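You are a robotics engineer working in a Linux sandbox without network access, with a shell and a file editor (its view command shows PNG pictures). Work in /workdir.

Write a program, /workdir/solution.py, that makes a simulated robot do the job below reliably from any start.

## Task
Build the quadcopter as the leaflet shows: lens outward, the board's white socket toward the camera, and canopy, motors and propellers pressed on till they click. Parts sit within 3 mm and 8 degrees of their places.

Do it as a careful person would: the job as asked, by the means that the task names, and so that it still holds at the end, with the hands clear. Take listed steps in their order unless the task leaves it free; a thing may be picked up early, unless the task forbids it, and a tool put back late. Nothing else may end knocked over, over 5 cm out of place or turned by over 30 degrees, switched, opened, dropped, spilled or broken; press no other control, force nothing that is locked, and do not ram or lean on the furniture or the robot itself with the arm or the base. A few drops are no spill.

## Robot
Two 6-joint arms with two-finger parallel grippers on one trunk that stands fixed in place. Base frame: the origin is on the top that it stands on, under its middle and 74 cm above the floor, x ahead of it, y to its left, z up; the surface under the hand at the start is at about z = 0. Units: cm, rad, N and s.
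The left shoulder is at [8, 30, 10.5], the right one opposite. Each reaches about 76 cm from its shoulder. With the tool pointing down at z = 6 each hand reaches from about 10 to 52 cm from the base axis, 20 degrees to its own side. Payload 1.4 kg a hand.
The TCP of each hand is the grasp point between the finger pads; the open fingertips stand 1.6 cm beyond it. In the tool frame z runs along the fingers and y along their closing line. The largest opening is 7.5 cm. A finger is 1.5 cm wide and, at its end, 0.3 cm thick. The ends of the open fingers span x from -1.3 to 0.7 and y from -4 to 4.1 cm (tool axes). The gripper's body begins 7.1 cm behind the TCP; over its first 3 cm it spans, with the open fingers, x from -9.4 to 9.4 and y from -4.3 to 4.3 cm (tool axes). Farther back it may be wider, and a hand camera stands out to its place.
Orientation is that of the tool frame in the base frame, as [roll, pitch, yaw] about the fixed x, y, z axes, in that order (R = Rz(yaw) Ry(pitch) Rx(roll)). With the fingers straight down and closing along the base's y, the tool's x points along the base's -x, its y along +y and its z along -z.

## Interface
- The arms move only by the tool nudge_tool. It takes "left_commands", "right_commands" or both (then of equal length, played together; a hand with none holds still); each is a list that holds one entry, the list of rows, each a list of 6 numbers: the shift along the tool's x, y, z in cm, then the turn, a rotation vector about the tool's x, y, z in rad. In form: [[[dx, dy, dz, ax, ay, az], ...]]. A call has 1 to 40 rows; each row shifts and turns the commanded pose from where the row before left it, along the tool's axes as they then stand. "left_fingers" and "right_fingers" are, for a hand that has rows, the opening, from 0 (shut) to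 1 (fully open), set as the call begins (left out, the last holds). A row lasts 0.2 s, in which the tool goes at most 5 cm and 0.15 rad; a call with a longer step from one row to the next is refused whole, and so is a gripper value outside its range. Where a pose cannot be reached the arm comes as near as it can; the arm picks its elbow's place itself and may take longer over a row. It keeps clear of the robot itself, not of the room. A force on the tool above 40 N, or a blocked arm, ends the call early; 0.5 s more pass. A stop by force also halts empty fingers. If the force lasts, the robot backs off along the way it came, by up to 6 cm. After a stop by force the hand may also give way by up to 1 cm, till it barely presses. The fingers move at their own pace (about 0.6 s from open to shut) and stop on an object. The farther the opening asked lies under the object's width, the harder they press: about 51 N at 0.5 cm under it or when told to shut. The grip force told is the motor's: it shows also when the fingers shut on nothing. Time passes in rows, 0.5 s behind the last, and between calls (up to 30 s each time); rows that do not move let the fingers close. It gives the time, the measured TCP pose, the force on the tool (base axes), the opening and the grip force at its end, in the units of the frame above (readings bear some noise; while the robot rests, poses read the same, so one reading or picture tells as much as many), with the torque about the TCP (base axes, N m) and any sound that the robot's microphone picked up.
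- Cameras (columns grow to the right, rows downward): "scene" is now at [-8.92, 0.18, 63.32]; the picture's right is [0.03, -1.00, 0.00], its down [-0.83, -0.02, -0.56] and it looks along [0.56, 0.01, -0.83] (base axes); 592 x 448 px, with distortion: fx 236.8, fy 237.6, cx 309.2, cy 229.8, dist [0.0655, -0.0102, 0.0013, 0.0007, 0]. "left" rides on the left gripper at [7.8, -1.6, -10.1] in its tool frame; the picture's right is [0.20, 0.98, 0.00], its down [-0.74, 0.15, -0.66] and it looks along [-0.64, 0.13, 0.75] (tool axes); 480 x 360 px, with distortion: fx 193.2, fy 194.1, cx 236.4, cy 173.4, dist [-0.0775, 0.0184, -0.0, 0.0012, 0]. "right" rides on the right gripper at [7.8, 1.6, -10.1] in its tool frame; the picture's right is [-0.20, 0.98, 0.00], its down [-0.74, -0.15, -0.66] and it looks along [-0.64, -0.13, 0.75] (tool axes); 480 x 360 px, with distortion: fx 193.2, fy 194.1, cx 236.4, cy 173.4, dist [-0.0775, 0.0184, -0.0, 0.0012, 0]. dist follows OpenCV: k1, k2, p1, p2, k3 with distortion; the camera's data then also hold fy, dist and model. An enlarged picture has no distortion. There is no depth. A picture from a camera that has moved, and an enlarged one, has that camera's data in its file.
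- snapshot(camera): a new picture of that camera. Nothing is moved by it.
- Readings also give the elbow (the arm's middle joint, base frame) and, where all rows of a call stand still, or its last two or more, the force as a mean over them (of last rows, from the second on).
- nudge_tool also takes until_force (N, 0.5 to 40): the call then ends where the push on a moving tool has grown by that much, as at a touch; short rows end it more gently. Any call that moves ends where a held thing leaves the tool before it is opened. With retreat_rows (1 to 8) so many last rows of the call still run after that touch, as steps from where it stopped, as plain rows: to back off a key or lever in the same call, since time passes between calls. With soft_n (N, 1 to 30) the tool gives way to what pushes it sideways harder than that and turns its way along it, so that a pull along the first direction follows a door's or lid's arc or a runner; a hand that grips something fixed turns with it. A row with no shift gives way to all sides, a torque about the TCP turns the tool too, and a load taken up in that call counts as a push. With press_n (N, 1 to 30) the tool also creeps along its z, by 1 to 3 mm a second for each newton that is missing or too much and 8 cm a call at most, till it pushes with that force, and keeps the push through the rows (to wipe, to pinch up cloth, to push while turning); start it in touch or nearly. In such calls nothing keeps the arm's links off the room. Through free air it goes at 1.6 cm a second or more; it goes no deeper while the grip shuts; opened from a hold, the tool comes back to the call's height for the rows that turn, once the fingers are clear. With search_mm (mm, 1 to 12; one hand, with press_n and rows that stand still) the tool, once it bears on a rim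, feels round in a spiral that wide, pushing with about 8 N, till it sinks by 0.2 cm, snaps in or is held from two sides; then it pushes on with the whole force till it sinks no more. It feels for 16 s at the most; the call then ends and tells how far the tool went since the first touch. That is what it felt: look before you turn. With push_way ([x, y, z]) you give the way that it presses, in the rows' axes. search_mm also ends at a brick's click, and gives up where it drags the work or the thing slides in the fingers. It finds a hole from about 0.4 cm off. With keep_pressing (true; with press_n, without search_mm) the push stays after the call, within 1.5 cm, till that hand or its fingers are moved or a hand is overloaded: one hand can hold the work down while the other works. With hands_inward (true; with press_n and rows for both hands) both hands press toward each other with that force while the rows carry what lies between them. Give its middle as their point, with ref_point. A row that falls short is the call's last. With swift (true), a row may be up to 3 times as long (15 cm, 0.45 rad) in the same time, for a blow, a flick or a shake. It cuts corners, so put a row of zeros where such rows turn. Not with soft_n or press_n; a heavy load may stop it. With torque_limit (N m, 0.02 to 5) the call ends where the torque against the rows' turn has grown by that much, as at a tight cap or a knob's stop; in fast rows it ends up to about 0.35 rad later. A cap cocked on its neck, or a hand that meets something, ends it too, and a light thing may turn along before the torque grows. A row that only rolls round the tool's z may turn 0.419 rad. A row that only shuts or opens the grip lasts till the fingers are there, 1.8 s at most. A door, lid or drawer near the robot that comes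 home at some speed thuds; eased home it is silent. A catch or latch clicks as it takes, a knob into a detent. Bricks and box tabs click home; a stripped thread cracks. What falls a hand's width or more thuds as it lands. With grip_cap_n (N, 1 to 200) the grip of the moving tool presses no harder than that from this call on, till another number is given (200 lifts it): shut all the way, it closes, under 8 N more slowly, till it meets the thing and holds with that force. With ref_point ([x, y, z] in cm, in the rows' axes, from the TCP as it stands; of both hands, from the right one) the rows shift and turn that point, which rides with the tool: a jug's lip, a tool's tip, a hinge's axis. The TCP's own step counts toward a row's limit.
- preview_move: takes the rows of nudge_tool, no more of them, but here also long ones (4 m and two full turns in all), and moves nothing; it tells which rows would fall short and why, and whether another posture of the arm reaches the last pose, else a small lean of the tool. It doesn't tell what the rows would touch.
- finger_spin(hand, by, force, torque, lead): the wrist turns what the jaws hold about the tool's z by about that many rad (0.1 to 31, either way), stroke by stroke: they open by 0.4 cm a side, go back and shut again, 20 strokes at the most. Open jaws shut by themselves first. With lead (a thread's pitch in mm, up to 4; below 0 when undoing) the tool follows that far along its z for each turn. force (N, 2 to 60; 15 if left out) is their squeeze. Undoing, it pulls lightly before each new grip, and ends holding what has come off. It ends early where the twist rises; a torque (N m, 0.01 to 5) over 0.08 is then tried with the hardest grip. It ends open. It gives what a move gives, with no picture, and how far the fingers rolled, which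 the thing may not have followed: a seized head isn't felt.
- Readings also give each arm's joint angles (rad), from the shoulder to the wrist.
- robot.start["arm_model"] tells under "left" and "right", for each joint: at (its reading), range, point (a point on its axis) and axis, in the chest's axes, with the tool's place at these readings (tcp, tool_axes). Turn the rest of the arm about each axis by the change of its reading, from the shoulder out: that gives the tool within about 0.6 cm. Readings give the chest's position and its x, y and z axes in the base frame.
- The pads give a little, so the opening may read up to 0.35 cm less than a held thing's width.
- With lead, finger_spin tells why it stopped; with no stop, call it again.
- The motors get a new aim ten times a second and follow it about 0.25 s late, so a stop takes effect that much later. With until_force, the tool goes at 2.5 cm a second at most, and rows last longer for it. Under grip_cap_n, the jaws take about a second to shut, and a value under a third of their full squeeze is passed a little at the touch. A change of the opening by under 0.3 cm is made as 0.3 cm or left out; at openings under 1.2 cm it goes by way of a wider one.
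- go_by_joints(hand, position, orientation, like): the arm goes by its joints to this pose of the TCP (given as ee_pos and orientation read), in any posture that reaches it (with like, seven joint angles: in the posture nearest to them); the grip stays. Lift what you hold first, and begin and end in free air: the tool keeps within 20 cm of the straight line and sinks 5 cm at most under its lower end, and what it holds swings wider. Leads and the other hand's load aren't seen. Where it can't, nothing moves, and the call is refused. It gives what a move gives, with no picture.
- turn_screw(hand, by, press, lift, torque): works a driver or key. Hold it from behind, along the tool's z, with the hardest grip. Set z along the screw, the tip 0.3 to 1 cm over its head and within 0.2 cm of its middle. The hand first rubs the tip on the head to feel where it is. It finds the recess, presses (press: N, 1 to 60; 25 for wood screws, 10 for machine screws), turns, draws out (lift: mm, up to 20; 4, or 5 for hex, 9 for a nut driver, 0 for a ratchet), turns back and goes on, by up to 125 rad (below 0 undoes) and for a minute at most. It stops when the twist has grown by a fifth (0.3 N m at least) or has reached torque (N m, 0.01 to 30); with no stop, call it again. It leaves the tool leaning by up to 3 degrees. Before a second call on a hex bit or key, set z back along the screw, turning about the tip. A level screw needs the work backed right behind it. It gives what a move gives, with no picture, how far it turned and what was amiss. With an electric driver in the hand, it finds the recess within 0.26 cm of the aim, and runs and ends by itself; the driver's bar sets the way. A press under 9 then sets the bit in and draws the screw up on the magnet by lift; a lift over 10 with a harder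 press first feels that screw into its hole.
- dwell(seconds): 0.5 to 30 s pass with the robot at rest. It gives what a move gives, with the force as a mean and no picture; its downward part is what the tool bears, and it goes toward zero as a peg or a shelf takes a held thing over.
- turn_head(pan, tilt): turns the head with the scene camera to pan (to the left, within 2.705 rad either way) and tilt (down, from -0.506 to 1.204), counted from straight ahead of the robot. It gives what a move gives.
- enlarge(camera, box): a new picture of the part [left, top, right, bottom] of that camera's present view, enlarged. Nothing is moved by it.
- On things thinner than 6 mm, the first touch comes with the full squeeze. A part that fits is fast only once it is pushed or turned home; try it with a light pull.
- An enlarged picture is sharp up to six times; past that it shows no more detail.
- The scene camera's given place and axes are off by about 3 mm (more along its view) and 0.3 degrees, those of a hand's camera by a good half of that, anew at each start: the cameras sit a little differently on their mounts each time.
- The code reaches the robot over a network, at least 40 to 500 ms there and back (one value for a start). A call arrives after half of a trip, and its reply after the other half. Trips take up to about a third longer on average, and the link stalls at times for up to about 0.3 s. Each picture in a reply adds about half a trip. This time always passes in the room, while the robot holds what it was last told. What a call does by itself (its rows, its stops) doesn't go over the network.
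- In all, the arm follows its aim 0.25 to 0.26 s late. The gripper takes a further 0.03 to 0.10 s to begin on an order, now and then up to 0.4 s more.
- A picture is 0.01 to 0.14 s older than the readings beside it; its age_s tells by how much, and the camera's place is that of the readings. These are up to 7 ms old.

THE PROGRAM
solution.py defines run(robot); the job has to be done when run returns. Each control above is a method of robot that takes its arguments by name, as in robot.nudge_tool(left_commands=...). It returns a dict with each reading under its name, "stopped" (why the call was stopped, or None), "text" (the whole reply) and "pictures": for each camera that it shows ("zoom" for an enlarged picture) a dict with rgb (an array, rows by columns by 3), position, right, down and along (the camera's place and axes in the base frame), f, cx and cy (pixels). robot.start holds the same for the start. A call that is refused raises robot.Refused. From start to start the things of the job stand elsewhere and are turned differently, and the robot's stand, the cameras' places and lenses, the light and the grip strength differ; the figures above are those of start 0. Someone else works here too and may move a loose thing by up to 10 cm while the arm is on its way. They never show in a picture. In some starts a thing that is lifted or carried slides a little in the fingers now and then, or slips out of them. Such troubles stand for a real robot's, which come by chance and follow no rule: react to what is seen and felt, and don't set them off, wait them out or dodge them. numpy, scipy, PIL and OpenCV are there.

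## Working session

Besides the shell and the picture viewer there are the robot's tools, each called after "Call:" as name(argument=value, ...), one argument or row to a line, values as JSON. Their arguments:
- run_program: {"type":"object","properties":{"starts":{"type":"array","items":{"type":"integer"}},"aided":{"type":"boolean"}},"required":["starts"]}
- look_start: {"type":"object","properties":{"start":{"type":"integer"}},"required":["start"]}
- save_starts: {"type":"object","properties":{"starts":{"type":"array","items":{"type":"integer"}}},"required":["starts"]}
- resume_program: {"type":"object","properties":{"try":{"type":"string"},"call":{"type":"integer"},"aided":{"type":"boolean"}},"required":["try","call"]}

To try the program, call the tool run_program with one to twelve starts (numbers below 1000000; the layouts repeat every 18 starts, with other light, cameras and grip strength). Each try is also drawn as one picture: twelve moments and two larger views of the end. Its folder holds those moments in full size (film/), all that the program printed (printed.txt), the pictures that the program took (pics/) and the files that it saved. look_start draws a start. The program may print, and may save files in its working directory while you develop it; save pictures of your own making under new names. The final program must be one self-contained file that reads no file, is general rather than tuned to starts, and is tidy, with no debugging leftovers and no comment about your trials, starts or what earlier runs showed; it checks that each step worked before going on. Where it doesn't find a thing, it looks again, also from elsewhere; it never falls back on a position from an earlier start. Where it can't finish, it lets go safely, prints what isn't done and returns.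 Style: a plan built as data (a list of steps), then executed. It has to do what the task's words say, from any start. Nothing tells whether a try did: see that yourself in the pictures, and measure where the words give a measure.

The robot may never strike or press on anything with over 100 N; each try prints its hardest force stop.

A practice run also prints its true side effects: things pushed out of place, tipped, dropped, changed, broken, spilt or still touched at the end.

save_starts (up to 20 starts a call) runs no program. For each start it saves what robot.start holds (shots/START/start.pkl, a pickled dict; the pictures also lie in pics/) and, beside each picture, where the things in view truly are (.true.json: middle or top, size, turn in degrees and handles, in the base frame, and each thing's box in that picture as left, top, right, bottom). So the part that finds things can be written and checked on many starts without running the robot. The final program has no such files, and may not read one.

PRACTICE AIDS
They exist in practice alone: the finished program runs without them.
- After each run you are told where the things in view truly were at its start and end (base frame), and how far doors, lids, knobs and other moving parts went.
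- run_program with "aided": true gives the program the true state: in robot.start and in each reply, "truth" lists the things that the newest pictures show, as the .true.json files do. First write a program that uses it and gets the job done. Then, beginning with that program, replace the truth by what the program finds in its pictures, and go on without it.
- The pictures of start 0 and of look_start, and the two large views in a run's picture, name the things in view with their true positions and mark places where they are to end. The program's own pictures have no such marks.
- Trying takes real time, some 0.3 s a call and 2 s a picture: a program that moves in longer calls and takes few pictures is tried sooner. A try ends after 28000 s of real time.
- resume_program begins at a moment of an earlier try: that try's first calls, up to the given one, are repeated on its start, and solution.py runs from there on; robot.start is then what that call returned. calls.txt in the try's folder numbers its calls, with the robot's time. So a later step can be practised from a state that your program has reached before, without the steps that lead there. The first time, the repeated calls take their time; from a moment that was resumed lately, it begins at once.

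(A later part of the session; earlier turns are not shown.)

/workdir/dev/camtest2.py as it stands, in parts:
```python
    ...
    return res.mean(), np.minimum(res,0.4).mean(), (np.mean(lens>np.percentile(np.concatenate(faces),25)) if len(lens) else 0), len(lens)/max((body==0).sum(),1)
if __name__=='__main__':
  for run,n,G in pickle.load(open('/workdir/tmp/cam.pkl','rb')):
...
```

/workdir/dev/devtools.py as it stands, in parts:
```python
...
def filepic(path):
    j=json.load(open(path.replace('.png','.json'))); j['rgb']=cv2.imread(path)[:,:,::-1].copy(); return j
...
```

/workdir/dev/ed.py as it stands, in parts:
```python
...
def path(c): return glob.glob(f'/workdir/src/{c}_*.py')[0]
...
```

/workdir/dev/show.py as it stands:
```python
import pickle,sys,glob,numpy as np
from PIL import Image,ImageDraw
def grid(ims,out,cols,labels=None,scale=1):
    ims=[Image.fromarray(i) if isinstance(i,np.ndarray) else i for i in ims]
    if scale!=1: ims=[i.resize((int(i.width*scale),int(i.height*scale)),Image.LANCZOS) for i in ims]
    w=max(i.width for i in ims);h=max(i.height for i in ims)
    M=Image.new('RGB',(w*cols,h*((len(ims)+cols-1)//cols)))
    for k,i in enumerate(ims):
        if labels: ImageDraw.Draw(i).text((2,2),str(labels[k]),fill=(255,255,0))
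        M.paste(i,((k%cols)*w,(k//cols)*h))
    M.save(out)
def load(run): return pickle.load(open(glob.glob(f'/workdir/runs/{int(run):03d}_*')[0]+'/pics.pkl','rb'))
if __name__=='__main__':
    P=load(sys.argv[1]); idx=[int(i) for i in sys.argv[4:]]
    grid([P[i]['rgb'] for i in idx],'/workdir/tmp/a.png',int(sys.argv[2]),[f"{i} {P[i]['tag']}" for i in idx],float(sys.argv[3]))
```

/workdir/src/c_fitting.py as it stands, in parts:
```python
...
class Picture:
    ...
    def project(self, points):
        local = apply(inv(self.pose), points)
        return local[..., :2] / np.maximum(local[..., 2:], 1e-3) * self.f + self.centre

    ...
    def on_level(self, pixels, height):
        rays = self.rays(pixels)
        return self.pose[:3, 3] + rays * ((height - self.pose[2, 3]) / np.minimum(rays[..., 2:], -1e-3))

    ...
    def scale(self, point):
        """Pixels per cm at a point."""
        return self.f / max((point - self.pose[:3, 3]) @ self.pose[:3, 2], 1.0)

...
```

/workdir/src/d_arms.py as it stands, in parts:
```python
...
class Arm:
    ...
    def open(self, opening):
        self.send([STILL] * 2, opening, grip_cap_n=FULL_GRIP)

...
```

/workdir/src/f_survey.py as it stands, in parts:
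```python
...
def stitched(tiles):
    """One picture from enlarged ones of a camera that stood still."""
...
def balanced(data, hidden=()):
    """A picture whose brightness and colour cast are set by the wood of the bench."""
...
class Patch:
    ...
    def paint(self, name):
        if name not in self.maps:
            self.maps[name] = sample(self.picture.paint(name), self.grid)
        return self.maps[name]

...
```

```bash
cd /workdir && cat src/f_survey.py && sed -n 1,200p src/g_bench.py
```

```text
# ---------------------------------------------------------------- recognising things in a picture

# paint gives a kind away, on an area in cm2 at least; a sighting of it needs a least score;
# ways: the attitudes in which it can lie, each with the yaw after which it looks the same again.
Looks = namedtuple("Looks", "paint area least ways")
FLAT, ON_SIDE, ON_END, OVER = np.eye(3), rot_y(PI / 2), rot_x(PI / 2), rot_x(PI)
PROPELLER_WAYS = [(FLAT, PI), (ON_END, 2 * PI), (OVER, PI)]
LOOKS = {
    "frame": Looks("teal", 12, 0.45, [(FLAT, 2 * PI)]),
    "plank": Looks("pine", 40, 0.45, [(FLAT, PI)]),
    "battery": Looks("yellow", 2, 0.4, [(FLAT, PI), (ON_SIDE, PI), (ON_END, PI)]),
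    "board": Looks("green", 2, 0.35, [(FLAT, 2 * PI)]),
    "canopy": Looks("white", 5, 0.65, [(FLAT, PI / 2), (ON_END, 2 * PI), (OVER, PI / 2)]),
    "camera": Looks("grey", 1.5, 0.55, [(turn, 2 * PI) for turn in (FLAT, ON_SIDE, ON_SIDE.T, ON_END.T, OVER)]),
    "motor": Looks("red", 0.5, 0.38, [(FLAT, 0), (ON_SIDE, 2 * PI)]),
    "orange": Looks("orange", 1.5, 0.45, PROPELLER_WAYS), "blue": Looks("blue", 1.5, 0.45, PROPELLER_WAYS)}
SEEN = ("frame", "plank", "rest", *KINDS)
Sighting = namedtuple("Sighting", "score pose")


def stitched(tiles):
    """One picture from enlarged ones of a camera that stood still."""
    f = tiles[0]["f"]
    first = np.min([-np.array([t["cx"], t["cy"]]) * f / t["f"] for t in tiles], 0)
    last = np.max([(np.array(t["rgb"].shape[1::-1]) - (t["cx"], t["cy"])) * f / t["f"] for t in tiles], 0)
    width, height = (last - first).astype(int)
    rgb = np.zeros((height, width, 3), np.uint8)
    for t in tiles:
        shift = -(np.array([t["cx"], t["cy"]]) - 0.5) * f / t["f"] - first - 0.5
        cv2.warpAffine(np.asarray(t["rgb"], np.uint8), np.c_[np.eye(2) * f / t["f"], shift], (width, height), rgb,
                       cv2.INTER_LINEAR, cv2.BORDER_TRANSPARENT)
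    return dict(tiles[0], rgb=rgb, cx=-first[0], cy=-first[1])


def mesh(xs, ys):
    return np.stack(np.meshgrid(xs, ys), -1)


def bench_pixels(picture, xs, ys):
    return picture.project(np.dstack([mesh(xs, ys), np.zeros((len(ys), len(xs)))]))


def balanced(data, hidden=()):
    """A picture whose brightness and colour cast are set by the wood of the bench."""
    picture = Picture(data)
    pixels = bench_pixels(picture, np.arange(10.0, 45), np.arange(-40.0, 40))
    wood = sample(picture.rgb, pixels)[picture.inside(pixels)]
    gain = np.array([114, 84, 54]) / np.maximum(np.median(wood, axis=0), 1) if len(wood) > 50 else np.ones(3)
    return Picture(data, gain.mean() * np.clip(gain / gain.mean(), 0.84, 1.17), hidden)


def leaflet_in(picture):
    """Finds the leaflet by the straight white edge that it stands on, which is nearer than that of the wall."""
    xs, ys = np.arange(25, 75, 0.25), np.arange(-60, 60, 0.25)
    white = sample(picture.paint("white"), bench_pixels(picture, xs, ys))
    edge = np.roll(cv2.blur(white, (6, 1)), -6, 1) - np.roll(cv2.blur(white, (6, 1)), 6, 1)
    length = cv2.blur(edge, (1, 168))
    beyond = sum(np.roll(cv2.blur(np.abs(edge), (1, 16)), shift, 0) for shift in both(94))
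    scores = np.where(length > 0.35, length - 0.1 * beyond - 0.02 * xs, -9)
    row, column = np.unravel_index(scores.argmax(), scores.shape)
    if length[row, column] < 0.35:
        return None
    start = pose((xs[column] + 9.65, ys[row], 0))
    doubt = np.array([1, 2, 0.01, 0.001, 0.001, 0.05])
    return fit_edges(picture, SHAPES["leaflet"], start, doubt, (), (14, 7, 4)).pose


def rest_under(picture, board):
    """The rest that a board lies on, if the picture shows one; the board was taken to lie on the bench."""
    x, y, height = picture.on_level(picture.project(board[:3, 3]), 1.3)
    start = pose((x, y, 0), board[:3, :3])
    fit = fit_edges(picture, SHAPES["rest"], start, np.array([0.3, 0.3, 0.01, 0.001, 0.001, 0.05]),
                    [(SHAPES["board"], raised(start, height))], (5, 3))
    log('rest', fit.match)
    return fit.pose if fit.match > 0.3 else None


def uncovered(picture, things):
    """Where a picture shows something other than these things and what rides with its camera."""
    masks, bodies = {}, [(t.kind, t.body) for t in things if t.kind not in ("fence", "rest")]
    for kind, (shape, place) in bodies + [("robot", body) for body in [(ROBOT, pose()), *picture.hidden]]:
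        for solid in shape.solids:
            corners = apply(place, solid.corners)
            if apply(inv(picture.pose), corners)[:, 2].min() > 1:
                paint = solid.paint if kind in SEEN else kind
                if paint not in masks:
                    masks[paint] = np.zeros(picture.rgb.shape[:2], np.uint8)
                cv2.fillConvexPoly(masks[paint], cv2.convexHull(picture.project(corners).round().astype(np.int32)), 1)
    free = picture.rgb.max(-1) > 0
    for paint, mask in masks.items():
        size = int(picture.f / 8) if paint == "leaflet" and picture.hidden else 5  # a hand is less sure of where it is
        mask = cv2.dilate(mask, np.ones((size, size), np.uint8)) > 0
        if paint in ("leaflet", "robot"):
            free &= ~mask
        elif paint in PAINTS and paint != "pine":
            free &= ~mask | (picture.paint(paint) < 0.2)
    return np.uint8(free)


def bore_bonus(picture, place):
    """What the upper face of a flat propeller's hub says for its pose: only the underside has a dark bore."""
    upright = place[2, 2] > 0
    spots = (picture.project(apply(place, lathe([(radius, 1.1 * upright)], sides=12))) for radius in (0.1, 0.55))
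    middle, ring = (np.median(sample(picture.chroma[2], pixels[None])) for pixels in spots)
    dark = float(ramp(ring - middle, 0.2, 0.5))
    return 0.0 if abs(place[2, 2]) < 0.7 else -0.3 * dark if upright else 0.4 * dark - 0.15


def blotchiness(picture, place, others):
    """How uneven the grey faces of the flight camera look in a pose: its dark lens hardly shows against them."""
    corners = picture.project(apply(place, SHAPES["camera"].outer))
    pixels = mesh(*np.linspace(corners.min(0), corners.max(0), 32).T).reshape(-1, 2)
    _, body, paints, normals = picture.look_up(pixels, [(SHAPES["camera"], place), *others, *picture.hidden])
    light, grey = sample(picture.chroma[2], pixels[None])[0], (body == 0) & (paints == "grey")
    faces = [light[grey & (facing > 0.95)] for facing in np.abs(normals @ place[:3, :3]).T]
    gaps = [np.abs(face - np.median(face)) for face in faces if len(face)]
    return float(np.minimum(np.concatenate(gaps), 0.4).mean()) if gaps else 0.4


class Patch:
    """The part of a picture round a pixel, to try there how well a kind of thing explains its colours."""

    def __init__(self, picture, kind, pixel, known, riders=(), floor=None, span=0.8):
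        self.picture, self.kind, self.shape, self.riders = picture, kind, SHAPES[kind], riders
        self.others = [thing.body for thing in known if thing.kind in SEEN]
        self.pixel, self.floor = pixel, floor or 0.0
        if kind in KINDS and floor is None:
            depth = picture.look_up(pixel[None], self.others)[0][0]
            self.floor = (picture.pose[2, 3] + depth * picture.rays(pixel)[2]) if depth < np.inf else 0.0
        self.scale = picture.scale(picture.on_level(pixel, self.floor + self.shape.middle[2]))
        self.pitch = max(self.shape.radius * self.scale / 36, 1.0)
        self.play, rim, size = (int(length * self.scale / self.pitch) + 1
                                for length in (0.35 * self.shape.radius + span, 0.4, 1.25 * self.shape.radius))
        self.brush = np.ones((2 * rim + 1, 2 * rim + 1), np.uint8)
        half = size + rim + self.play
        self.grid = pixel + self.pitch * mesh(*[np.arange(-half, half + 1)] * 2)
        self.free = np.float32(sample(uncovered(picture, known), self.grid) * picture.inside(self.grid))
        self.maps = {}

    def paint(self, name):
        if name not in self.maps:
            self.maps[name] = sample(self.picture.paint(name), self.grid)
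        return self.maps[name]

    def place(self, turn, pixel):
        level = laid(self.shape, turn, 0, 0)
        x, y, _ = self.picture.on_level(pixel, apply(level, self.shape.middle)[2] + self.floor)
        return pose((x, y, self.floor)) @ level

    def rate(self, place):
        """The area that a pose explains, less what speaks against it, at the best shift; its own area; that shift."""
        window = self.grid[self.play:-self.play, self.play:-self.play]
        offset = self.picture.project(apply(place, self.shape.middle)) - self.pixel
        bodies = [(self.shape, place)] + [(shape, place @ seat) for shape, seat in self.riders]
        paints = self.picture.look_up(window.reshape(-1, 2) + offset, bodies)[2].reshape(window.shape[:2])
        covered = np.float32(paints != "")
        ring = cv2.dilate(covered, self.brush) - covered
        scores = -cv2.matchTemplate(self.paint(LOOKS[self.kind].paint) * self.free, ring, cv2.TM_CCORR)
        for name in PAINTS.keys() & set(paints[covered > 0].tolist()):
            votes = (2 * self.paint(name) - 1) * self.free
            scores += cv2.matchTemplate(votes, np.float32(paints == name), cv2.TM_CCORR)
        row, column = np.unravel_index(scores.argmax(), scores.shape)
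        shown = (covered * self.free[row:row + len(covered), column:column + len(covered)]).sum()
        shift = self.pitch * (np.array([column, row]) - self.play)
        return scores.max(), max(shown, 0.4 * covered.sum(), 1), self.pixel + shift

    def guesses(self):
        """(score, area, pose) for the yaws and attitudes that explain more than their neighbours do, best first."""
        found = []
        for attitude, period in LOOKS[self.kind].ways:
            yaws = np.arange(0, max(period - 0.01, 0.01), PI / (24 if self.shape.radius > 4 else 12))
            turns = [rot_z(yaw) @ attitude for yaw in yaws]
            rated = [self.rate(self.place(turn, self.pixel)) for turn in turns]
            found += [(score, area, self.place(turns[k], pixel)) for k, (score, area, pixel) in enumerate(rated)
                      if score >= max(rated[k - 1][0], rated[(k + 1) % len(rated)][0])]
        return sorted(found, key=lambda guess: -guess[0])

    def best(self, rise=0.02):
        """The pose that fits colours and edges best. rise: how unsure the height of the bench is in this picture."""
        guesses, sightings = self.guesses(), []
        top, area, _ = guesses[0]
        slant = 0.15 if self.kind in PROPELLERS or self.floor > 1.4 else 0.05 * rise
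        doubt = np.array([1, 1, rise + 2 * slant, slant, slant, 0.2])
        reach = round((0.3 + 0.05 * self.shape.radius) * self.scale) + 1
        for score, _, start in guesses[:6]:
            if score > max(0.5 * top, 0.1 * area):
                others = self.others + [(shape, start @ seat) for shape, seat in self.riders]
                fit = fit_edges(self.picture, self.shape, start, doubt, others, (reach, max(reach // 2, 3), 3))
                bonus = bore_bonus(self.picture, fit.pose) if self.kind in PROPELLERS else 0
                sightings.append(Sighting((self.rate(fit.pose)[0] / area + fit.match) / 2 + bonus, fit.pose))
                log('guess', self.kind, sightings[-1].score, 2 * sightings[-1].score - fit.match, fit.match, fit.pose)
        return max(sightings, key=self.rank, default=Sighting(0, None))

    def rank(self, sighting):
        usual = self.kind != "motor" and is_upright(sighting.pose)
        blotches = blotchiness(self.picture, sighting.pose, self.others) if self.kind == "camera" else 0
        return sighting.score + 0.1 * usual - 5 * blotches


def blobs(picture, kind, known):
    """The middles of the unexplained patches of a kind's paint that are on the bench and about its size."""
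    looks, shape = LOOKS[kind], SHAPES[kind]
    mask = (picture.paint(looks.paint, 1.5) > 0.6) * uncovered(picture, known)
    _, _, stats, pixels = cv2.connectedComponentsWithStats(mask)
    points = picture.on_level(pixels[1:], shape.middle[2])
    return [tuple(pixel) for count, pixel, point in zip(stats[1:, cv2.CC_STAT_AREA], pixels[1:], points)
            if looks.area < count / picture.scale(point) ** 2 < 12 * shape.radius ** 2
            and -8 < point[0] < 66 and abs(point[1]) < 58]


def sightings_of(picture, kind, count, known, riders=(), rise=0.02):
    """Up to count things of a kind in a picture, other than the known ones."""
    found, rated = [], {}
    while len(found) < count:
        pixels = blobs(picture, kind, known)
        for pixel in set(pixels) - rated.keys():
            rated[pixel] = Patch(picture, kind, np.array(pixel), known, riders).best(rise)
        best = max((rated[pixel] for pixel in pixels), key=lambda sighting: sighting.score, default=Sighting(0, None))
        if best.score < LOOKS[kind].least:
            break
        found.append(best)
        known = known + [Thing(kind, best.pose)]
    return found
# ---------------------------------------------------------------- what the robot knows of the bench

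class Bench:
    """The things on the bench as last seen, and the ways to look at them."""

    def __init__(self, robot, stock):
        self.robot, self.stock = robot, stock
        self.arms = [Arm(robot, side, robot.start["pictures"][side]) for side in SIDES]
        self.lens = robot.start["pictures"]["scene"]
        self.scene_camera = Picture(self.lens).pose
        self.things, self.frame = [], None

    def of_kind(self, kind):
        return [thing for thing in self.things if thing.kind == kind]

    def missing(self):
        return [kind for kind, count in self.stock.items() if len(self.of_kind(kind)) < count]

    def near(self, thing):
        """What may hide a part of a thing."""
        return [other for other in self.things if other is not thing and other.kind in SEEN
                and norm(other.middle - thing.middle) < other.shape.radius + thing.shape.radius + 3]

    def others(self, thing):
        return [other.body for other in self.near(thing)]

    def put_frame(self, place):
        self.frame.place = place
        for thing in self.things:
            if thing.seat is not None:
                thing.place = place @ thing.seat

    def agreed_way(self, arm, end, pace, then=()):
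        """A way through free air to some joints that the robot agrees to: it keeps a margin of its own to its body."""
        tracks = itertools.islice(routes(arm, end, self.things, pace), 4)
        return next((track for track in tracks if arm.would_follow([*track, *then])), None)

    def go(self, arm, end, pace, **options):
        track = self.agreed_way(arm, end, pace) or next(routes(arm, end, self.things, pace), None)
        if not track:
            raise Trouble(f"there is no free way for the {arm.side} arm")
        arm.follow(track, **options)

    def park(self, arm):
        if np.abs(arm.joints - PARKED).max() > 0.1:
            self.go(arm, PARKED, 4.5)

    def make_way_for(self, arm):
        self.park(self.arms[arm is self.arms[0]])

    def can_reach(self, arm, tool):
        """Tells whether the robot would come down to a pose."""
        self.make_way_for(arm)
        above = raised(tool, HOVER)
        if self.agreed_way(arm, arm.joints_for(above), 4.5, arm.line(above, raised(tool, -0.3), 1.5)):
            return True
        arm.declined.append(tool)
        return False

    def travel(self, arm, tool, **options):
        self.make_way_for(arm)
        self.go(arm, arm.joints_for(tool), 3.0 if arm.load else 4.5, **options)
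        if arm.load:
            arm.load.place = arm.tool @ arm.grip

    def hover_over(self, arm, point, height, roll, lean):
        """Takes an open hand high over a point, or as near to that as it gets."""
        self.make_way_for(arm)
        azimuth, hand = np.arctan2(*(point[:2] - shoulder(arm.sign)[:2])[::-1]), hand_points(arm.sign, 7.5)
        for inward, rise, twist in itertools.product((0, 4, 8), (0, 5, 10), (0, 0.7, -0.7)):
            turn = down(azimuth + roll + twist) @ rot_y(lean)
            view = lifted(arm, arm.joints_for(pose(point + 3 * turn[:, 0] + height * UP, turn)), height + rise, inward)
            is_clear = clearance(apply(arm.tool_at(view), hand), self.things, 2) > 1.5
            if is_clear and body_gap(arm.sign, view, hand, 1) > 0 and (track := self.agreed_way(arm, view, 4.5)):
                return arm.follow(track, opening=7.5)
        raise Trouble(f"there is no room for the {arm.side} hand to look")

    # the whole bench

    def scene_view(self, boxes):
        return stitched([self.robot.enlarge(camera="scene", box=part)["pictures"]["zoom"] for part in boxes])

    def overview(self):
        corners = raw_pixels(self.lens, self.scene_camera, [(x, y, 0) for x in (-4, 27, 58) for y in (-52, 0, 52)])
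        return balanced(self.scene_view(tile_boxes(self.lens, corners, 4)))

    def frame_view(self):
        return balanced(self.scene_view([zoom_box(self.lens, self.scene_camera, self.frame.middle, 28)]))

    @staticmethod
    def hand_overview(arm):
        boxes = tile_boxes(arm.lens, [(3, 3), np.array(arm.lens["rgb"].shape[1::-1]) - 3], 2)
        return balanced(stitched([arm.enlarged(part) for part in boxes]), [arm.fingers])

    def note_frame(self, picture, rise=0.02):
        """Looks for the frame, with what is built into it, in a picture. Tells whether it is there."""
        riders = [(thing.shape, thing.seat) for thing in self.things if thing.seat is not None]
        known = [thing for thing in self.things if thing is not self.frame and thing.seat is None]
        for sighting in sightings_of(picture, "frame", 1, known, riders, rise):
            if not self.frame:
                self.frame = Thing("frame", sighting.pose)
                self.things.append(self.frame)
            shift, turn = sighting.pose[:2, 3] - self.frame.place[:2, 3], yaw_of(inv(self.frame.place) @ sighting.pose)
            mistaken = norm(shift) < 0.7 and abs(wrap(turn - PI)) < 0.04  # its two ends are much alike
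            self.put_frame(sighting.pose @ pose(turn=rot_z(PI * mistaken)))
            return True
        return False

    def note_parts(self, picture, rise=0.02):
        for kind in sorted(self.missing(), key=lambda k: LOOKS[k].paint == "grey"):  # other parts have grey on them too
            count = self.stock[kind] - len(self.of_kind(kind))
            for sighting in sightings_of(picture, kind, count, self.things, (), rise):
                part = Thing(kind, sighting.pose)
                part.place = grounded(part, part.place, self.things)
                self.things.append(part)

    def note_furniture(self, picture):
        if not self.of_kind("leaflet") and (leaflet := leaflet_in(picture)) is not None:
            self.things.append(Thing("leaflet", leaflet))
        known = [thing for thing in self.things if thing.kind != "plank"]
        for plank in sightings_of(picture, "plank", 1, known):
            self.things = known + [Thing("plank", plank.pose)]
        if not self.frame and not self.of_kind("rest"):
            for board in sightings_of(picture, "board", 1, self.things):
                if (rest := rest_under(picture, board.pose)) is not None:
                    self.things.append(Thing("rest", rest))

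    def look_over(self):
        """Finds anew, with the scene camera, all that is not built in."""
        for arm in self.arms:
            self.park(arm)
        picture = self.overview()
        self.things = [t for t in self.things if t.seat is not None or t.kind not in ("fence", *KINDS)]
        self.note_furniture(picture)
        seen = self.note_frame(picture)
        self.note_parts(picture)
        self.things.append(Thing("fence", pose(), fence(self.things)))
        log('survey', picture, self.things)
        if not seen and not any(self.note_frame(view, 0.5) for view in self.tour()):
            raise Trouble("the frame is not to be seen")

    def tour(self):
        """Pictures of the bench from the hands' cameras, beginning with what the arms hide from the scene camera."""
        for (x, y), arm, roll in itertools.product(((22, 30), (22, 8), (40, 10), (38, 34)), self.arms, (1.2, -1.2)):
            try:
                self.hover_over(arm, np.array([x, arm.sign * y, 0.0]), 15, roll, 0)
            except Trouble:
                continue
            yield self.hand_overview(arm)

    def look_for_missing(self):
        views = self.tour()
        while self.missing() and (view := next(views, None)):
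            self.note_parts(view, 0.3)
            log('survey', view, self.things)

    # single things

    def find(self, arm, thing, span, doubt):
        """Fits a thing that lies within span of where it is thought to be."""
        others, shape = self.others(thing), thing.shape
        wide = arm.look(thing.middle, 2 * (shape.radius + span))
        start, _ = slide_onto(wide, shape, thing.place, span, others)
        fit = fit_edges(wide, shape, start, doubt, others, (18, 9, 4), thing.place)
        log('find', thing.kind, fit, thing.place, wide, shape, others)
        if fit.match < 0.55 or fit.seen < 30:
            raise Trouble(f"the {thing.kind} is not where it was")
        return fit.pose

    def find_frame(self, arm):
        self.put_frame(self.find(arm, self.frame, 1.5, np.array([1, 1, 0.4, 0.02, 0.02, 0.05])))

    def recognise(self, arm, part):
        """Finds out afresh how a loose part under a hand lies."""
        floor = part.place[2, 3] - laid(part.shape, levelled(part.place[:3, :3]), 0, 0)[2, 3]
        best = Sighting(0.4, None)
        for span in (0.8, 3.0):
            picture = arm.look(part.middle, 2 * (part.shape.radius + span) + 2.4)
            patch = Patch(picture, part.kind, picture.project(part.middle), self.near(part), (), floor, span)
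            sighting = patch.best(0.3)
            log('recognise', part.kind, Fit(part.place if sighting.pose is None else sighting.pose, sighting.score, 0), part.place, picture, part.shape, self.others(part))
            if sighting.score > best.score + 0.1 * (best.pose is not None):
                best = sighting
            if best.score > 0.5:
                break
        if best.pose is None:
            raise Trouble(f"the {part.kind} is not where it was")
        return min(twins(part.kind, best.pose), key=lambda twin: norm(step_between(part.place, twin)[3:]))

    def inspect(self, part):
        arm = self.arms[int(part.middle[1] < 0)]
        self.hover_over(arm, part.middle, 7, 0, 0)
        part.place = grounded(part, self.recognise(arm, part), self.near(part))

    def refit(self, picture, thing, doubt, reaches=(12, 6, 3)):
        others = self.others(thing)
        fit = fit_edges(picture, thing.shape, thing.place, doubt, others, reaches)
        log('refit', thing.kind, fit, thing.place, picture, thing.shape, others)
        if fit.match < 0.4 or fit.seen < 12:
            raise Trouble(f"the {thing.kind} is not where it should be")
```

```bash
cd /workdir && cat dev/harness.py | head -80; cat dev/sc.py; grep -n "" runs/042_start126/calls.txt | sed -n '690,760p' | cut -c1-80 | awk '{printf "%s | ", $0} END {print ""}'
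```

```text
import sys, os, time, traceback; sys.path.insert(0,'/workdir/dev')
import devtools as D
from devtools import *
cv2.setNumThreads(1)
LOG=open('log.txt','w'); os.makedirs('fits',exist_ok=True); ST=dict(n=0,clock=0,fits=0,t0=time.time(),step=-1)
def fmt(x):
    if isinstance(x,np.ndarray): return '['+' '.join('%.2f'%v for v in x.ravel())+']'
    if isinstance(x,(float,np.floating)): return '%.2f'%x
    return str(x)
def log(*a):
    if a[0]=='guess': a=a[:5]+(a[5][:3,3],'yaw%.0f tilt%.0f'%(np.degrees(yaw_of(a[5])),np.degrees(tilt_of(a[5]))))
    if a[0]=='=====': ST['step']+=1; dump(a[2]); a=a[:2]+('step',ST['step'],'call',ST['n'],'wall %.0f'%(time.time()-ST['t0']))
    if a[0]=='survey':
        _,pic,things=a; k=ST['fits']=ST['fits']+1; it=[t.body for t in things if t.kind in SEEN and pic.inside(pic.project(t.middle))]
        try: cv2.imwrite('fits/%04d.jpg'%k,draw(pic,it,gain=1.1)[:,:,::-1],[1,90]); save(k,pic,dict(things=[(t.kind,t.place,t.seat) for t in things]))
        except Exception as e: print('draw',e,file=LOG)
        a=('  #%d survey'%k,' '.join('%s(%.1f,%.1f,%.1f%s)'%(t.kind[:3],*t.middle,'' if is_upright(t.place) else 'L') for t in things if t.kind in SEEN and t.seat is None))
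    if len(a)==7 and isinstance(a[2],Fit):
        tag,kind,fit,before,pic,shape,others=a; d=step_between(before,fit.pose); k=ST['fits']=ST['fits']+1
        try:
            im=np.clip(pic.rgb*1.15,0,255).astype('u1'); l=outline(pic,shape,fit.pose,others,700)
            for (x,y),w in zip(l.pixels,l.weights): im[int(round(y)),int(round(x))]=(255,255,0) if w>.5 else (255,80,255)
            cv2.imwrite('fits/%04d.jpg'%k,im[:,:,::-1],[1,92])
            save(k,pic,dict(kind=kind,before=before,fit=fit.pose,others=[(next((n for n,s in SHAPES.items() if s is o[0]),None),o[1]) for o in others]))
        except Exception as e: print('draw',e,file=LOG)
        a=('  #%d'%k,tag,kind,'m%.2f n%d'%(fit.match,fit.seen),d[:3],np.degrees(d[3:]))
    print(*map(fmt,a),file=LOG,flush=True)
def save(k,pic,d):
    pickle.dump(dict(d,jpg=cv2.imencode('.jpg',np.clip(pic.rgb,0,255).astype('u1'),[1,97])[1],f=pic.f,centre=pic.centre,call=ST['n'],pose=pic.pose,width=ST.get('width'),tool=pic.hidden[0][1] if pic.hidden else None),open('fits/%04d.pkl'%k,'wb'))
D.log=log
class Proxy:
    def __init__(s,r): s.r=r; s.start=r.start; s.Refused=r.Refused; s.seen=set(r.start)|{h+" joints allow a turn about the tool's z of" for h in SIDES}
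    def __getattr__(s,name):
        def f(**k):
            r=getattr(s.r,name)(**k); ST['n']+=1; ST['clock']=r.get('clock',ST['clock'])
            if name=='preview_move':
                if 'fall short' in r['text']: print('preview',r['text'][:170],file=LOG,flush=True)
            elif name not in('enlarge','snapshot'):
                h='left' if 'left_commands' in k else 'right'; ST['width']=r[h+'_width']
                extra={x:r[x] for x in r if x not in s.seen and x not in('truth','text') and 'mean force' not in x}
                opts={x:(round(v,2) if isinstance(v,float) else v) for x,v in k.items() if 'commands' not in x and x!='push_way'}
                print('%d t%.0f %s%d %s -> %s F%s w%.2f g%.0f %s %s'%(ST['n'],ST['clock'],h[0].upper(),len(k.get(h+'_commands',[[]])[0]),opts or '',fmt(np.array(r[h+'_ee_pos'])),' '.join('%.0f'%v for v in r[h+'_wrist_force']),r[h+'_width'],r[h+'_finger_force'],r.get('stopped') or '',extra or ''),file=LOG,flush=True)
            elif r.get('heard'): print('HEARD in picture',r['heard'],file=LOG,flush=True)
            return r
        return f
def dump(h):
    lens=lambda l:dict({k:v for k,v in l.items() if k!='rgb'},shape=l['rgb'].shape)
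    st=dict(things=[(t.kind,t.place,t.seat) for t in h.things],arms=[(a.errors,a.doubt,a.mount) for a in h.arms],lens=dict(left=lens(h.arms[0].lens),right=lens(h.arms[1].lens),scene=lens(h.lens)),step=ST['step'])
    pickle.dump(st,open('state_%d.pkl'%ST['n'],'wb'))
STOCK=Counter(step.arguments[0] for step in PLAN if step.action is Job.build)
def restore(robot,path):
    st=pickle.load(open(path,'rb')); robot.start=dict(robot.start,pictures={k:dict(l,rgb=np.zeros(l['shape'],'u1')) for k,l in st['lens'].items()})
    ST['n']=int(path.split('_')[-1][:-4]); ST['step']=st['step']-1
    h=Job(robot,STOCK); h.things=[]
    first=sorted(glob.glob('/workdir/runs/*_start%s'%path.split('/')[-2].split('start')[-1]))
    first=[d for d in first if os.path.exists(d+'/state_0.pkl')][0]
    for a in h.arms: a.gains=white_balance(dict(a.lens,rgb=cv2.imread(first+'/pics/000_%s.png'%a.side)[:,:,::-1]),MOUNTS[a.side])
    for k,p,s in st['things']:
        if k in('fence','robot'): continue
        t=Thing(k,p); t.seat=s; h.things.append(t)
    h.things.append(Thing('fence',pose(),fence(h.things)))
    h.frame=[t for t in h.things if t.kind=='frame'][0]
    for a,(e,d,m) in zip(h.arms,st['arms']): a.errors,a.doubt,a.mount=e,d,m
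    return h,st['step']
def go(robot,state=None,last=99):
    robot=Proxy(robot)
    try:
        if state or last<99:
            h,first=restore(robot,state) if state else (Job(robot,STOCK),0)
            for step in PLAN[first:last+1]:
                log('=====',step.name,h)
                if not h.see_through(step): print('FAILED',step.name); h.give_up(); break
        else: run(robot)
    except Exception:
        log(traceback.format_exc()); print(traceback.format_exc()[-600:])
    print('calls',ST['n'],'clock',ST['clock'],'wall %.0f cpu %.0f'%(time.time()-ST['t0'],time.process_time()))
import sys,glob; sys.path.insert(0,'/workdir/dev')
from show import grid
from PIL import Image
# usage: sc.py RUN START cols scale callnums
d=f'/workdir/runs/{int(sys.argv[1]):03d}_start{sys.argv[2]}'
calls=[l.split()[0] for l in open(d+'/calls.txt') if 'enlarge' in l]
files=sorted(glob.glob(d+'/pics/*_zoom.png'),key=lambda f:int(f.split('/')[-1].split('_')[0])); print(len(calls),len(files))
m=dict(zip(calls,files))
grid([Image.open(m[i]).convert('RGB') for i in sys.argv[5:]],'/workdir/tmp/a.png',int(sys.argv[3]),sys.argv[5:],float(sys.argv[4]))
690:690 769.1 s nudge_tool | 691:691 769.2 s preview_move | 692:692 771.6 s nudge_tool | 693:693 771.7 s enlarge | 694:694 771.9 s enlarge | 695:695 772.1 s enlarge | 696:696 772.3 s enlarge | 697:697 773.8 s preview_move | 698:698 776.0 s nudge_tool | 699:699 776.1 s enlarge | 700:700 776.4 s enlarge | 701:701 776.6 s enlarge | 702:702 776.8 s enlarge | 703:703 777.0 s enlarge | 704:704 777.2 s enlarge | 705:705 777.7 s enlarge | 706:706 777.9 s enlarge | 707:707 778.1 s enlarge | 708:708 778.3 s enlarge | 709:709 778.5 s enlarge | 710:710 778.7 s enlarge | 711:711 779.6 s preview_move | 712:712 782.7 s nudge_tool | 713:713 782.8 s enlarge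 | 714:714 783.0 s enlarge | 715:715 783.2 s enlarge | 716:716 783.4 s enlarge | 717:717 783.8 s preview_move | 718:718 788.4 s nudge_tool | 719:719 788.6 s enlarge | 720:720 788.8 s enlarge | 721:721 789.0 s enlarge | 722:722 789.2 s enlarge | 723:723 789.5 s preview_move | 724:724 792.2 s nudge_tool | 725:725 792.3 s preview_move | 726:726 794.5 s nudge_tool | 727:727 794.7 s enlarge | 728:728 794.9 s enlarge | 729:729 795.1 s enlarge | 730:730 795.3 s enlarge | 731:731 796.9 s preview_move | 732:732 799.1 s nudge_tool | 733:733 799.2 s enlarge | 734:734 799.4 s enlarge | 735:735 799.6 s enlarge | 736:736 799.9 s enlarge | 737:737 800.1 s enlarge | 738:738 800.3 s enlarge | 739:739 800.9 s enlarge | 740:740 801.1 s enlarge | 741:741 801.3 s enlarge | 742:742 801.5 s enlarge | 743:743 801.7 s enlarge | 744:744 801.9 s enlarge | 745:745 802.7 s preview_move | 746:746 805.7 s nudge_tool | 747:747 805.9 s enlarge | 748:748 806.1 s enlarge | 749:749 806.3 s enlarge | 750:750 806.5 s enlarge | 751:751 806.8 s preview_move | 752:752 811.4 s nudge_tool | 753:753 811.6 s enlarge | 754:754 811.8 s enlarge | 755:755 812.0 s enlarge | 756:756 812.2 s enlarge | 757:757 812.5 s preview_move | 758:758 815.1 s nudge_tool | 759:759 815.3 s preview_move | 760:760 817.5 s nudge_tool | 
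```

```bash
cd /workdir && cat dev/devtools.py | head -60; cat runs/042_start126/pics/$(ls runs/042_start126/pics | grep zoom.json | tail -1); grep -n "def paint" -B3 -A28 src/c_fitting.py; grep -n "PAINTS" -A16 src/c_fitting.py | head -50
```

```text
import glob, pickle, json, sys
def loadsrc(ns, upto='z'):
    for f in sorted(glob.glob('/workdir/src/*.py')):
        if f.split('/')[-1][0]<=upto: exec(compile(open(f).read(),f,'exec'),ns)
loadsrc(globals())
from show import grid, load
np.set_printoptions(precision=3,suppress=True,linewidth=170)
def draw(pic,items,k=1,gain=1.3,cols=((255,255,0),(255,0,255),(0,255,0),(255,255,255))):
    im=np.clip(pic.rgb*gain,0,255).astype('u1')
    if k!=1: im=cv2.resize(im,None,fx=k,fy=k,interpolation=cv2.INTER_CUBIC)
    for i,(sh,T) in enumerate(items):
        l=outline(pic,sh,T,[x for j,x in enumerate(items) if j!=i],count=900)
        for (x,y),w in zip((l.pixels+0.5)*k-0.5,l.weights):
            im[int(round(y)),int(round(x))]=cols[i%4] if w>0.5 else (255,80,80)
    return im
def filepic(path):
    j=json.load(open(path.replace('.png','.json'))); j['rgb']=cv2.imread(path)[:,:,::-1].copy(); return j
def fitparams(build,params,free,groups,iters=4,reach=(6,4,3,3),verbose=True,sig=0.3,doubt=(1,1,1,.1,.1,.1)):
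    """groups: list of [pictures, pose, others]; joint fit of poses and params"""
    P=dict(params)
    for it in range(iters):
        keys=set(G[4] if len(G)>4 else None for G in groups); B_=lambda Q:{k:(build(Q) if k is None else build(Q,k)) for k in keys}
        SH=B_(P); n=len(free); H=np.eye(n)/sig**2; g=-np.array([P[k]-params[k] for k in free])/sig**2
        SH2=[]
        for k in free:
            Q=dict(P);Q[k]+=0.004;SH2.append(B_(Q))
        for G in groups:
            key=G[4] if len(G)>4 else None; sh=SH[key]; sh2=[x[key] for x in SH2]
            pics,T=G[0],G[1]; oth=G[2] if len(G)>2 else ()
            f=fit_edges(pics,sh,T,np.array(G[3] if len(G)>3 else doubt),oth,reaches=(reach[it],),count=900);G[1]=T=f.pose
            Js=[];ws=[];rs=[]
            for p in pics:
                l=outline(p,sh,T,oth,900)
                if not len(l.points): continue
                off,st=edge_candidates(p,l,reach[it])
                v=st*np.exp(-0.5*(off/(reach[it]/2.2))**2);su=v.sum(1)
                loc=apply(inv(T),l.points)
                # which edge each point lies on
                A=sh.ends[:,0];B=sh.ends[:,1]-A
                t=np.clip(np.einsum('nek,ek->ne',loc[:,None]-A,B)/(B*B).sum(1),0,1)
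                e=np.linalg.norm(A+t[...,None]*B-loc[:,None],axis=2).argmin(1); t=t[np.arange(len(e)),e]
                Jp=np.zeros((len(e),n))
                for i,s2 in enumerate(sh2):
                    d=np.zeros((len(e),3))
                    for o in np.unique(sh.owner[e]):
                        m=sh.owner[e]==o; c=s2.solids[o].corners
                        for end,wt in((0,1-t[m]),(1,t[m])):
                            X=sh.ends[e[m],end]; d[m]+=wt[:,None]*(c[np.linalg.norm(X[:,None]-c,axis=2).argmin(1)]-X)
                    Jp[:,i]=((p.project(apply(T,loc+d))-l.pixels)*l.normals).sum(1)/0.004
                Js.append(np.c_[slopes(p,l,T[:3,3]),Jp]);ws.append(l.weights*su/(su+.15));rs.append((v*off).sum(1)/(su+1e-9))
            J=np.vstack(Js);w=np.concatenate(ws);r=np.concatenate(rs)
            A=J.T@(J*w[:,None]);b=J.T@(w*r);A[:6,:6]+=np.diag(1/np.square(G[3] if len(G)>3 else doubt))
            K=A[6:,:6]@np.linalg.inv(A[:6,:6]);H+=A[6:,6:]-K@A[:6,6:];g+=b[6:]-K@b[:6]
            if verbose and it==iters-1: print('match %.2f rms %.2f'%(f.match,np.sqrt((w*r*r).sum()/w.sum())),end='; ')
        d=np.linalg.solve(H,g)
        for k,x in zip(free,d):P[k]+=x
    sd=np.sqrt(np.diag(np.linalg.inv(H)))
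    if verbose: print('\n'+', '.join('%s=%.3f(%.3f)'%(k,P[k],s) for k,s in zip(free,sd)))
    return P

{"position": [-9.71, 0.76, 62.54], "right": [0.119, -0.9929, 0.0], "down": [-0.8829, -0.1058, -0.4575], "along": [0.4542, 0.0544, -0.8892], "f": 915.6, "cx": -302.1, "cy": -46.6, "age_s": 0.025}47-        self.chroma = chroma(self.smooth)
48-        self.maps = {}
49-
50:    def paint(self, name, blur=0):
51-        if (name, blur) not in self.maps:
52-            self.maps[name, blur] = (cv2.GaussianBlur(self.paint(name), (0, 0), blur) if blur
53-                                     else PAINTS[name](*self.chroma).astype(np.float32))
54-        return self.maps[name, blur]
55-
56-    def project(self, points):
57-        local = apply(inv(self.pose), points)
58-        return local[..., :2] / np.maximum(local[..., 2:], 1e-3) * self.f + self.centre
59-
60-    def rays(self, pixels):
61-        flat = (np.asarray(pixels, float) - self.centre) / self.f
62-        return unit(np.concatenate([flat, np.ones_like(flat[..., :1])], -1)) @ self.pose[:3, :3].T
63-
64-    def on_level(self, pixels, height):
65-        rays = self.rays(pixels)
66-        return self.pose[:3, 3] + rays * ((height - self.pose[2, 3]) / np.minimum(rays[..., 2:], -1e-3))
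67-
68-    def inside(self, pixels, border=3):
69-        return ((pixels >= border) & (pixels <= np.array([self.width, self.height]) - 1 - border)).all(-1)
70-
71-    def scale(self, point):
72-        """Pixels per cm at a point."""
73-        return self.f / max((point - self.pose[:3, 3]) @ self.pose[:3, 2], 1.0)
74-
75-    def look_up(self, pixels, scene):
76-        """What the rays through pixels meet first: distance, index into scene, paint and normal."""
77-        rays, count = self.rays(pixels), len(pixels)
78-        depth, body = np.full(count, np.inf), np.full(count, -1)
--
130-    return Outline(points[keep], pixels[keep], normals[keep], inner[keep], outer[keep], weights[keep])
131-
132-
133:def paint_step(picture, line, inside, outside, blur=0):
134-    """How well the paints at pixels inside and outside the outline's points differ as they should."""
135-    result = np.zeros(inside.shape[:2], np.float32)
136-    for inner, outer in set(zip(line.inner, line.outer)):
137-        rows = (line.inner == inner) & (line.outer == outer)
138-        signs = [(name, sign) for name, sign in ((inner, 1), (outer, -1)) if name in PAINTS and inner != outer]
139-        for name, sign in signs:
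140-            image = picture.paint(name, blur)
141-            result[rows] += sign * (sample(image, inside[rows]) - sample(image, outside[rows])) / len(signs)
142-    return result
143-
144-
145-def edge_candidates(picture, line, reach, keep=4):
146-    """The likeliest edges along each normal of an outline: their offsets in pixels and their strengths."""
147-    steps = np.arange(-reach - 2, reach + 3)
148-    along = line.pixels[:, None] + steps[:, None] * line.normals[:, None]
149-    side = 1.2 * line.normals[:, None, ::-1] * (1, -1)
150-    profile = sum(sample(picture.smooth, along + k * side) for k in (-1, 0, 1)) / 3
151-    slope = np.linalg.norm(profile[:, 2:] - profile[:, :-2], axis=2)
152-    before, middle, after = slope[:, :-2], slope[:, 1:-1], slope[:, 2:]
153-    spots, gap = along[:, 2:-2], 2.5 * line.normals[:, None]
154-    painted = np.isin(line.inner, list(PAINTS)) & (line.inner != line.outer)
155-    likely = np.where(painted[:, None], 0.08 + np.clip(paint_step(picture, line, spots - gap, spots + gap), 0, 1), 0.6)
156-    alike = sample(picture.paint("grey"), spots - gap) * sample(picture.paint("grey"), spots + gap)
157-    likely += 0.3 * alike * (np.isin(line.inner, ("grey", "black")) & (line.outer == ""))[:, None]  # grey on grey
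158-    dimness = np.clip(np.sqrt(60 / (profile[:, 2:-2].mean(2) + 8)), 1, 2)
159-    strength = ramp(middle * dimness, 2, 14) * likely * ((middle >= before) & (middle > after) & picture.inside(spots))
160-    peak = steps[2:-2] + np.clip(0.5 * (before - after) / np.minimum(before - 2 * middle + after, -1e-6), -0.5, 0.5)
161-    best = np.argsort(-strength, axis=1)[:, :keep]
22:PAINTS = {
23-    "teal": lambda u, v, y: ramp(u, -0.25, -0.55) * ramp(v, -0.28, -0.14) * ramp(v, 0.5, 0.35),
24-    "green": lambda u, v, y: ramp(u, -0.2, -0.5) * ramp(v, -0.1, -0.22),
25-    "blue": lambda u, v, y: ramp(v + 0.15 * ramp(y, 5, 5.3), 0.27, 0.45),
26-    "yellow": lambda u, v, y: ramp(v, -0.75, -1.05) * ramp(u, 0.6, 0.45),
27-    "orange": lambda u, v, y: np.maximum(ramp(u, 0.45, 0.65) * ramp(v, -0.3, -0.5), shiny_orange(u, v, y)),
28-    "red": lambda u, v, y: ramp(u, 0.3, 0.6) * ramp(u + v, 0.15, 0.4),
29-    "white": lambda u, v, y: neutral(u, v, y) * ramp(y, 4.2, 4.6),
30-    "grey": neutral,
31-    "black": lambda u, v, y: neutral(u, v, y) * ramp(y, 4.5, 4.1),
32-    "pine": lambda u, v, y: ramp(y - u - v, 5.15, 5.33) * ramp(v, -0.15, -0.3) * ramp(np.abs(u + 0.4 * v), 0.15, 0.1),
33-}
34-
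35-
36-class Picture:
37-    """An undistorted picture with its camera's pose; `hidden` lists (shape, pose) of what rides with the camera."""
38-
--
53:                                     else PAINTS[name](*self.chroma).astype(np.float32))
54-        return self.maps[name, blur]
55-
56-    def project(self, points):
57-        local = apply(inv(self.pose), points)
58-        return local[..., :2] / np.maximum(local[..., 2:], 1e-3) * self.f + self.centre
59-
60-    def rays(self, pixels):
61-        flat = (np.asarray(pixels, float) - self.centre) / self.f
62-        return unit(np.concatenate([flat, np.ones_like(flat[..., :1])], -1)) @ self.pose[:3, :3].T
63-
64-    def on_level(self, pixels, height):
65-        rays = self.rays(pixels)
66-        return self.pose[:3, 3] + rays * ((height - self.pose[2, 3]) / np.minimum(rays[..., 2:], -1e-3))
67-
68-    def inside(self, pixels, border=3):
69-        return ((pixels >= border) & (pixels <= np.array([self.width, self.height]) - 1 - border)).all(-1)
--
138:        signs = [(name, sign) for name, sign in ((inner, 1), (outer, -1)) if name in PAINTS and inner != outer]
139-        for name, sign in signs:
140-            image = picture.paint(name, blur)
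141-            result[rows] += sign * (sample(image, inside[rows]) - sample(image, outside[rows])) / len(signs)
142-    return result
143-
144-
145-def edge_candidates(picture, line, reach, keep=4):
146-    """The likeliest edges along each normal of an outline: their offsets in pixels and their strengths."""
147-    steps = np.arange(-reach - 2, reach + 3)
148-    along = line.pixels[:, None] + steps[:, None] * line.normals[:, None]
149-    side = 1.2 * line.normals[:, None, ::-1] * (1, -1)
150-    profile = sum(sample(picture.smooth, along + k * side) for k in (-1, 0, 1)) / 3
151-    slope = np.linalg.norm(profile[:, 2:] - profile[:, :-2], axis=2)
```

```bash
cd /workdir && cat > dev/endview.py <<'E'
import sys; sys.path.insert(0,'/workdir/dev')
import devtools as D
from devtools import *
def zooms(d):
    calls=[int(l.split()[0]) for l in open(d+'/calls.txt') if 'enlarge' in l]
    files=sorted(glob.glob(d+'/pics/*_zoom.png'),key=lambda f:int(f.split('/')[-1].split('_')[0]))
    return list(zip(calls,files))
def overviews(d):
    """groups of consecutive scene zooms"""
    out=[];prev=-9
    for c,f in zooms(d):
        j=json.load(open(f.replace('.png','.json')))
        if j['position'][2]<55 or j['position'][0]>0: prev=-9; continue
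        if c!=prev+1: out.append([])
        out[-1].append((c,f)); prev=c
    return out
if __name__=='__main__':
    d='/workdir/runs/042_start126'
    g=[o for o in overviews(d) if len(o)>1]
    print([[c for c,f in o] for o in g])
    o=[o for o in g if o[0][0]==693][0]
    pic=balanced(stitched([filepic(f) for c,f in o]))
    px=pic.project(np.array([31.4,10.8,2.0])).astype(int)
    crop=lambda a:a[px[1]-130:px[1]+130,px[0]-170:px[0]+170]
    t=pic.paint('teal',1.5)
    a=np.clip(crop(pic.rgb)*1.2,0,255).astype('u1'); b=np.dstack([crop(t)*255,(crop(t)>0.6)*255,(crop(t)>0.6)*255]).astype('u1')
    cv2.imwrite('/workdir/tmp/a.png',cv2.resize(np.hstack([a,b]),None,fx=2,fy=2)[:,:,::-1])
    n,_,st,c=cv2.connectedComponentsWithStats(np.uint8(t>0.6))
    for s,p in zip(st[1:],c[1:]):
        P=pic.on_level(p,2.0); A=s[4]/pic.scale(P)**2
        if A>0.7: print(P,'%.1f'%A)
E
python3 dev/endview.py
```

```text
[[5, 6, 7, 8, 9, 10], [391, 392, 393, 394, 395, 396], [631, 632, 633, 634, 635, 636, 637, 638, 639, 640, 641, 642], [665, 666, 667, 668, 669, 670, 671, 672, 673, 674, 675, 676], [699, 700, 701, 702, 703, 704, 705, 706, 707, 708, 709, 710], [733, 734, 735, 736, 737, 738, 739, 740, 741, 742, 743, 744], [767, 768, 769, 770, 771, 772, 773, 774, 775, 776, 777, 778], [801, 802, 803, 804, 805, 806, 807, 808, 809, 810, 811, 812], [835, 836, 837, 838, 839, 840, 841, 842, 843, 844, 845, 846], [869, 870, 871, 872, 873, 874]]Traceback (most recent call last):
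  File "/workdir/dev/endview.py", line 21, in <module>
    o=[o for o in g if o[0][0]==693][0]
      ~~~~~~~~~~~~~~~~~~~~~~~~~~~~~~^^^
IndexError: list index out of range
```

View /workdir/tmp/a.png

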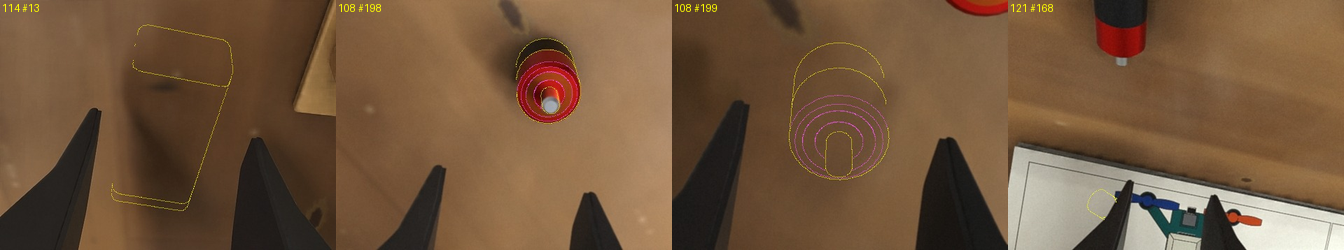

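```bash
cd /workdir && sed -i 's/o=\[o for o in g if o\[0\]\[0\]==693\]\[0\]/o=g[-1]/' dev/endview.py && python3 dev/endview.py
```

```text
[[5, 6, 7, 8, 9, 10], [391, 392, 393, 394, 395, 396], [631, 632, 633, 634, 635, 636, 637, 638, 639, 640, 641, 642], [665, 666, 667, 668, 669, 670, 671, 672, 673, 674, 675, 676], [699, 700, 701, 702, 703, 704, 705, 706, 707, 708, 709, 710], [733, 734, 735, 736, 737, 738, 739, 740, 741, 742, 743, 744], [767, 768, 769, 770, 771, 772, 773, 774, 775, 776, 777, 778], [801, 802, 803, 804, 805, 806, 807, 808, 809, 810, 811, 812], [835, 836, 837, 838, 839, 840, 841, 842, 843, 844, 845, 846], [869, 870, 871, 872, 873, 874]]
[59.966 -3.832  2.   ] 5.1
[57.19 14.98  2.  ] 2.0
[54.468 -3.849  2.   ] 3.5
[35.573 15.996  2.   ] 6.1
[35.775  6.902  2.   ] 9.1
[27.279 12.518  2.   ] 6.0
[27.607  8.602  2.   ] 7.3
[24.248 16.126  2.   ] 2.5
[25.     4.356  2.   ] 2.5
```

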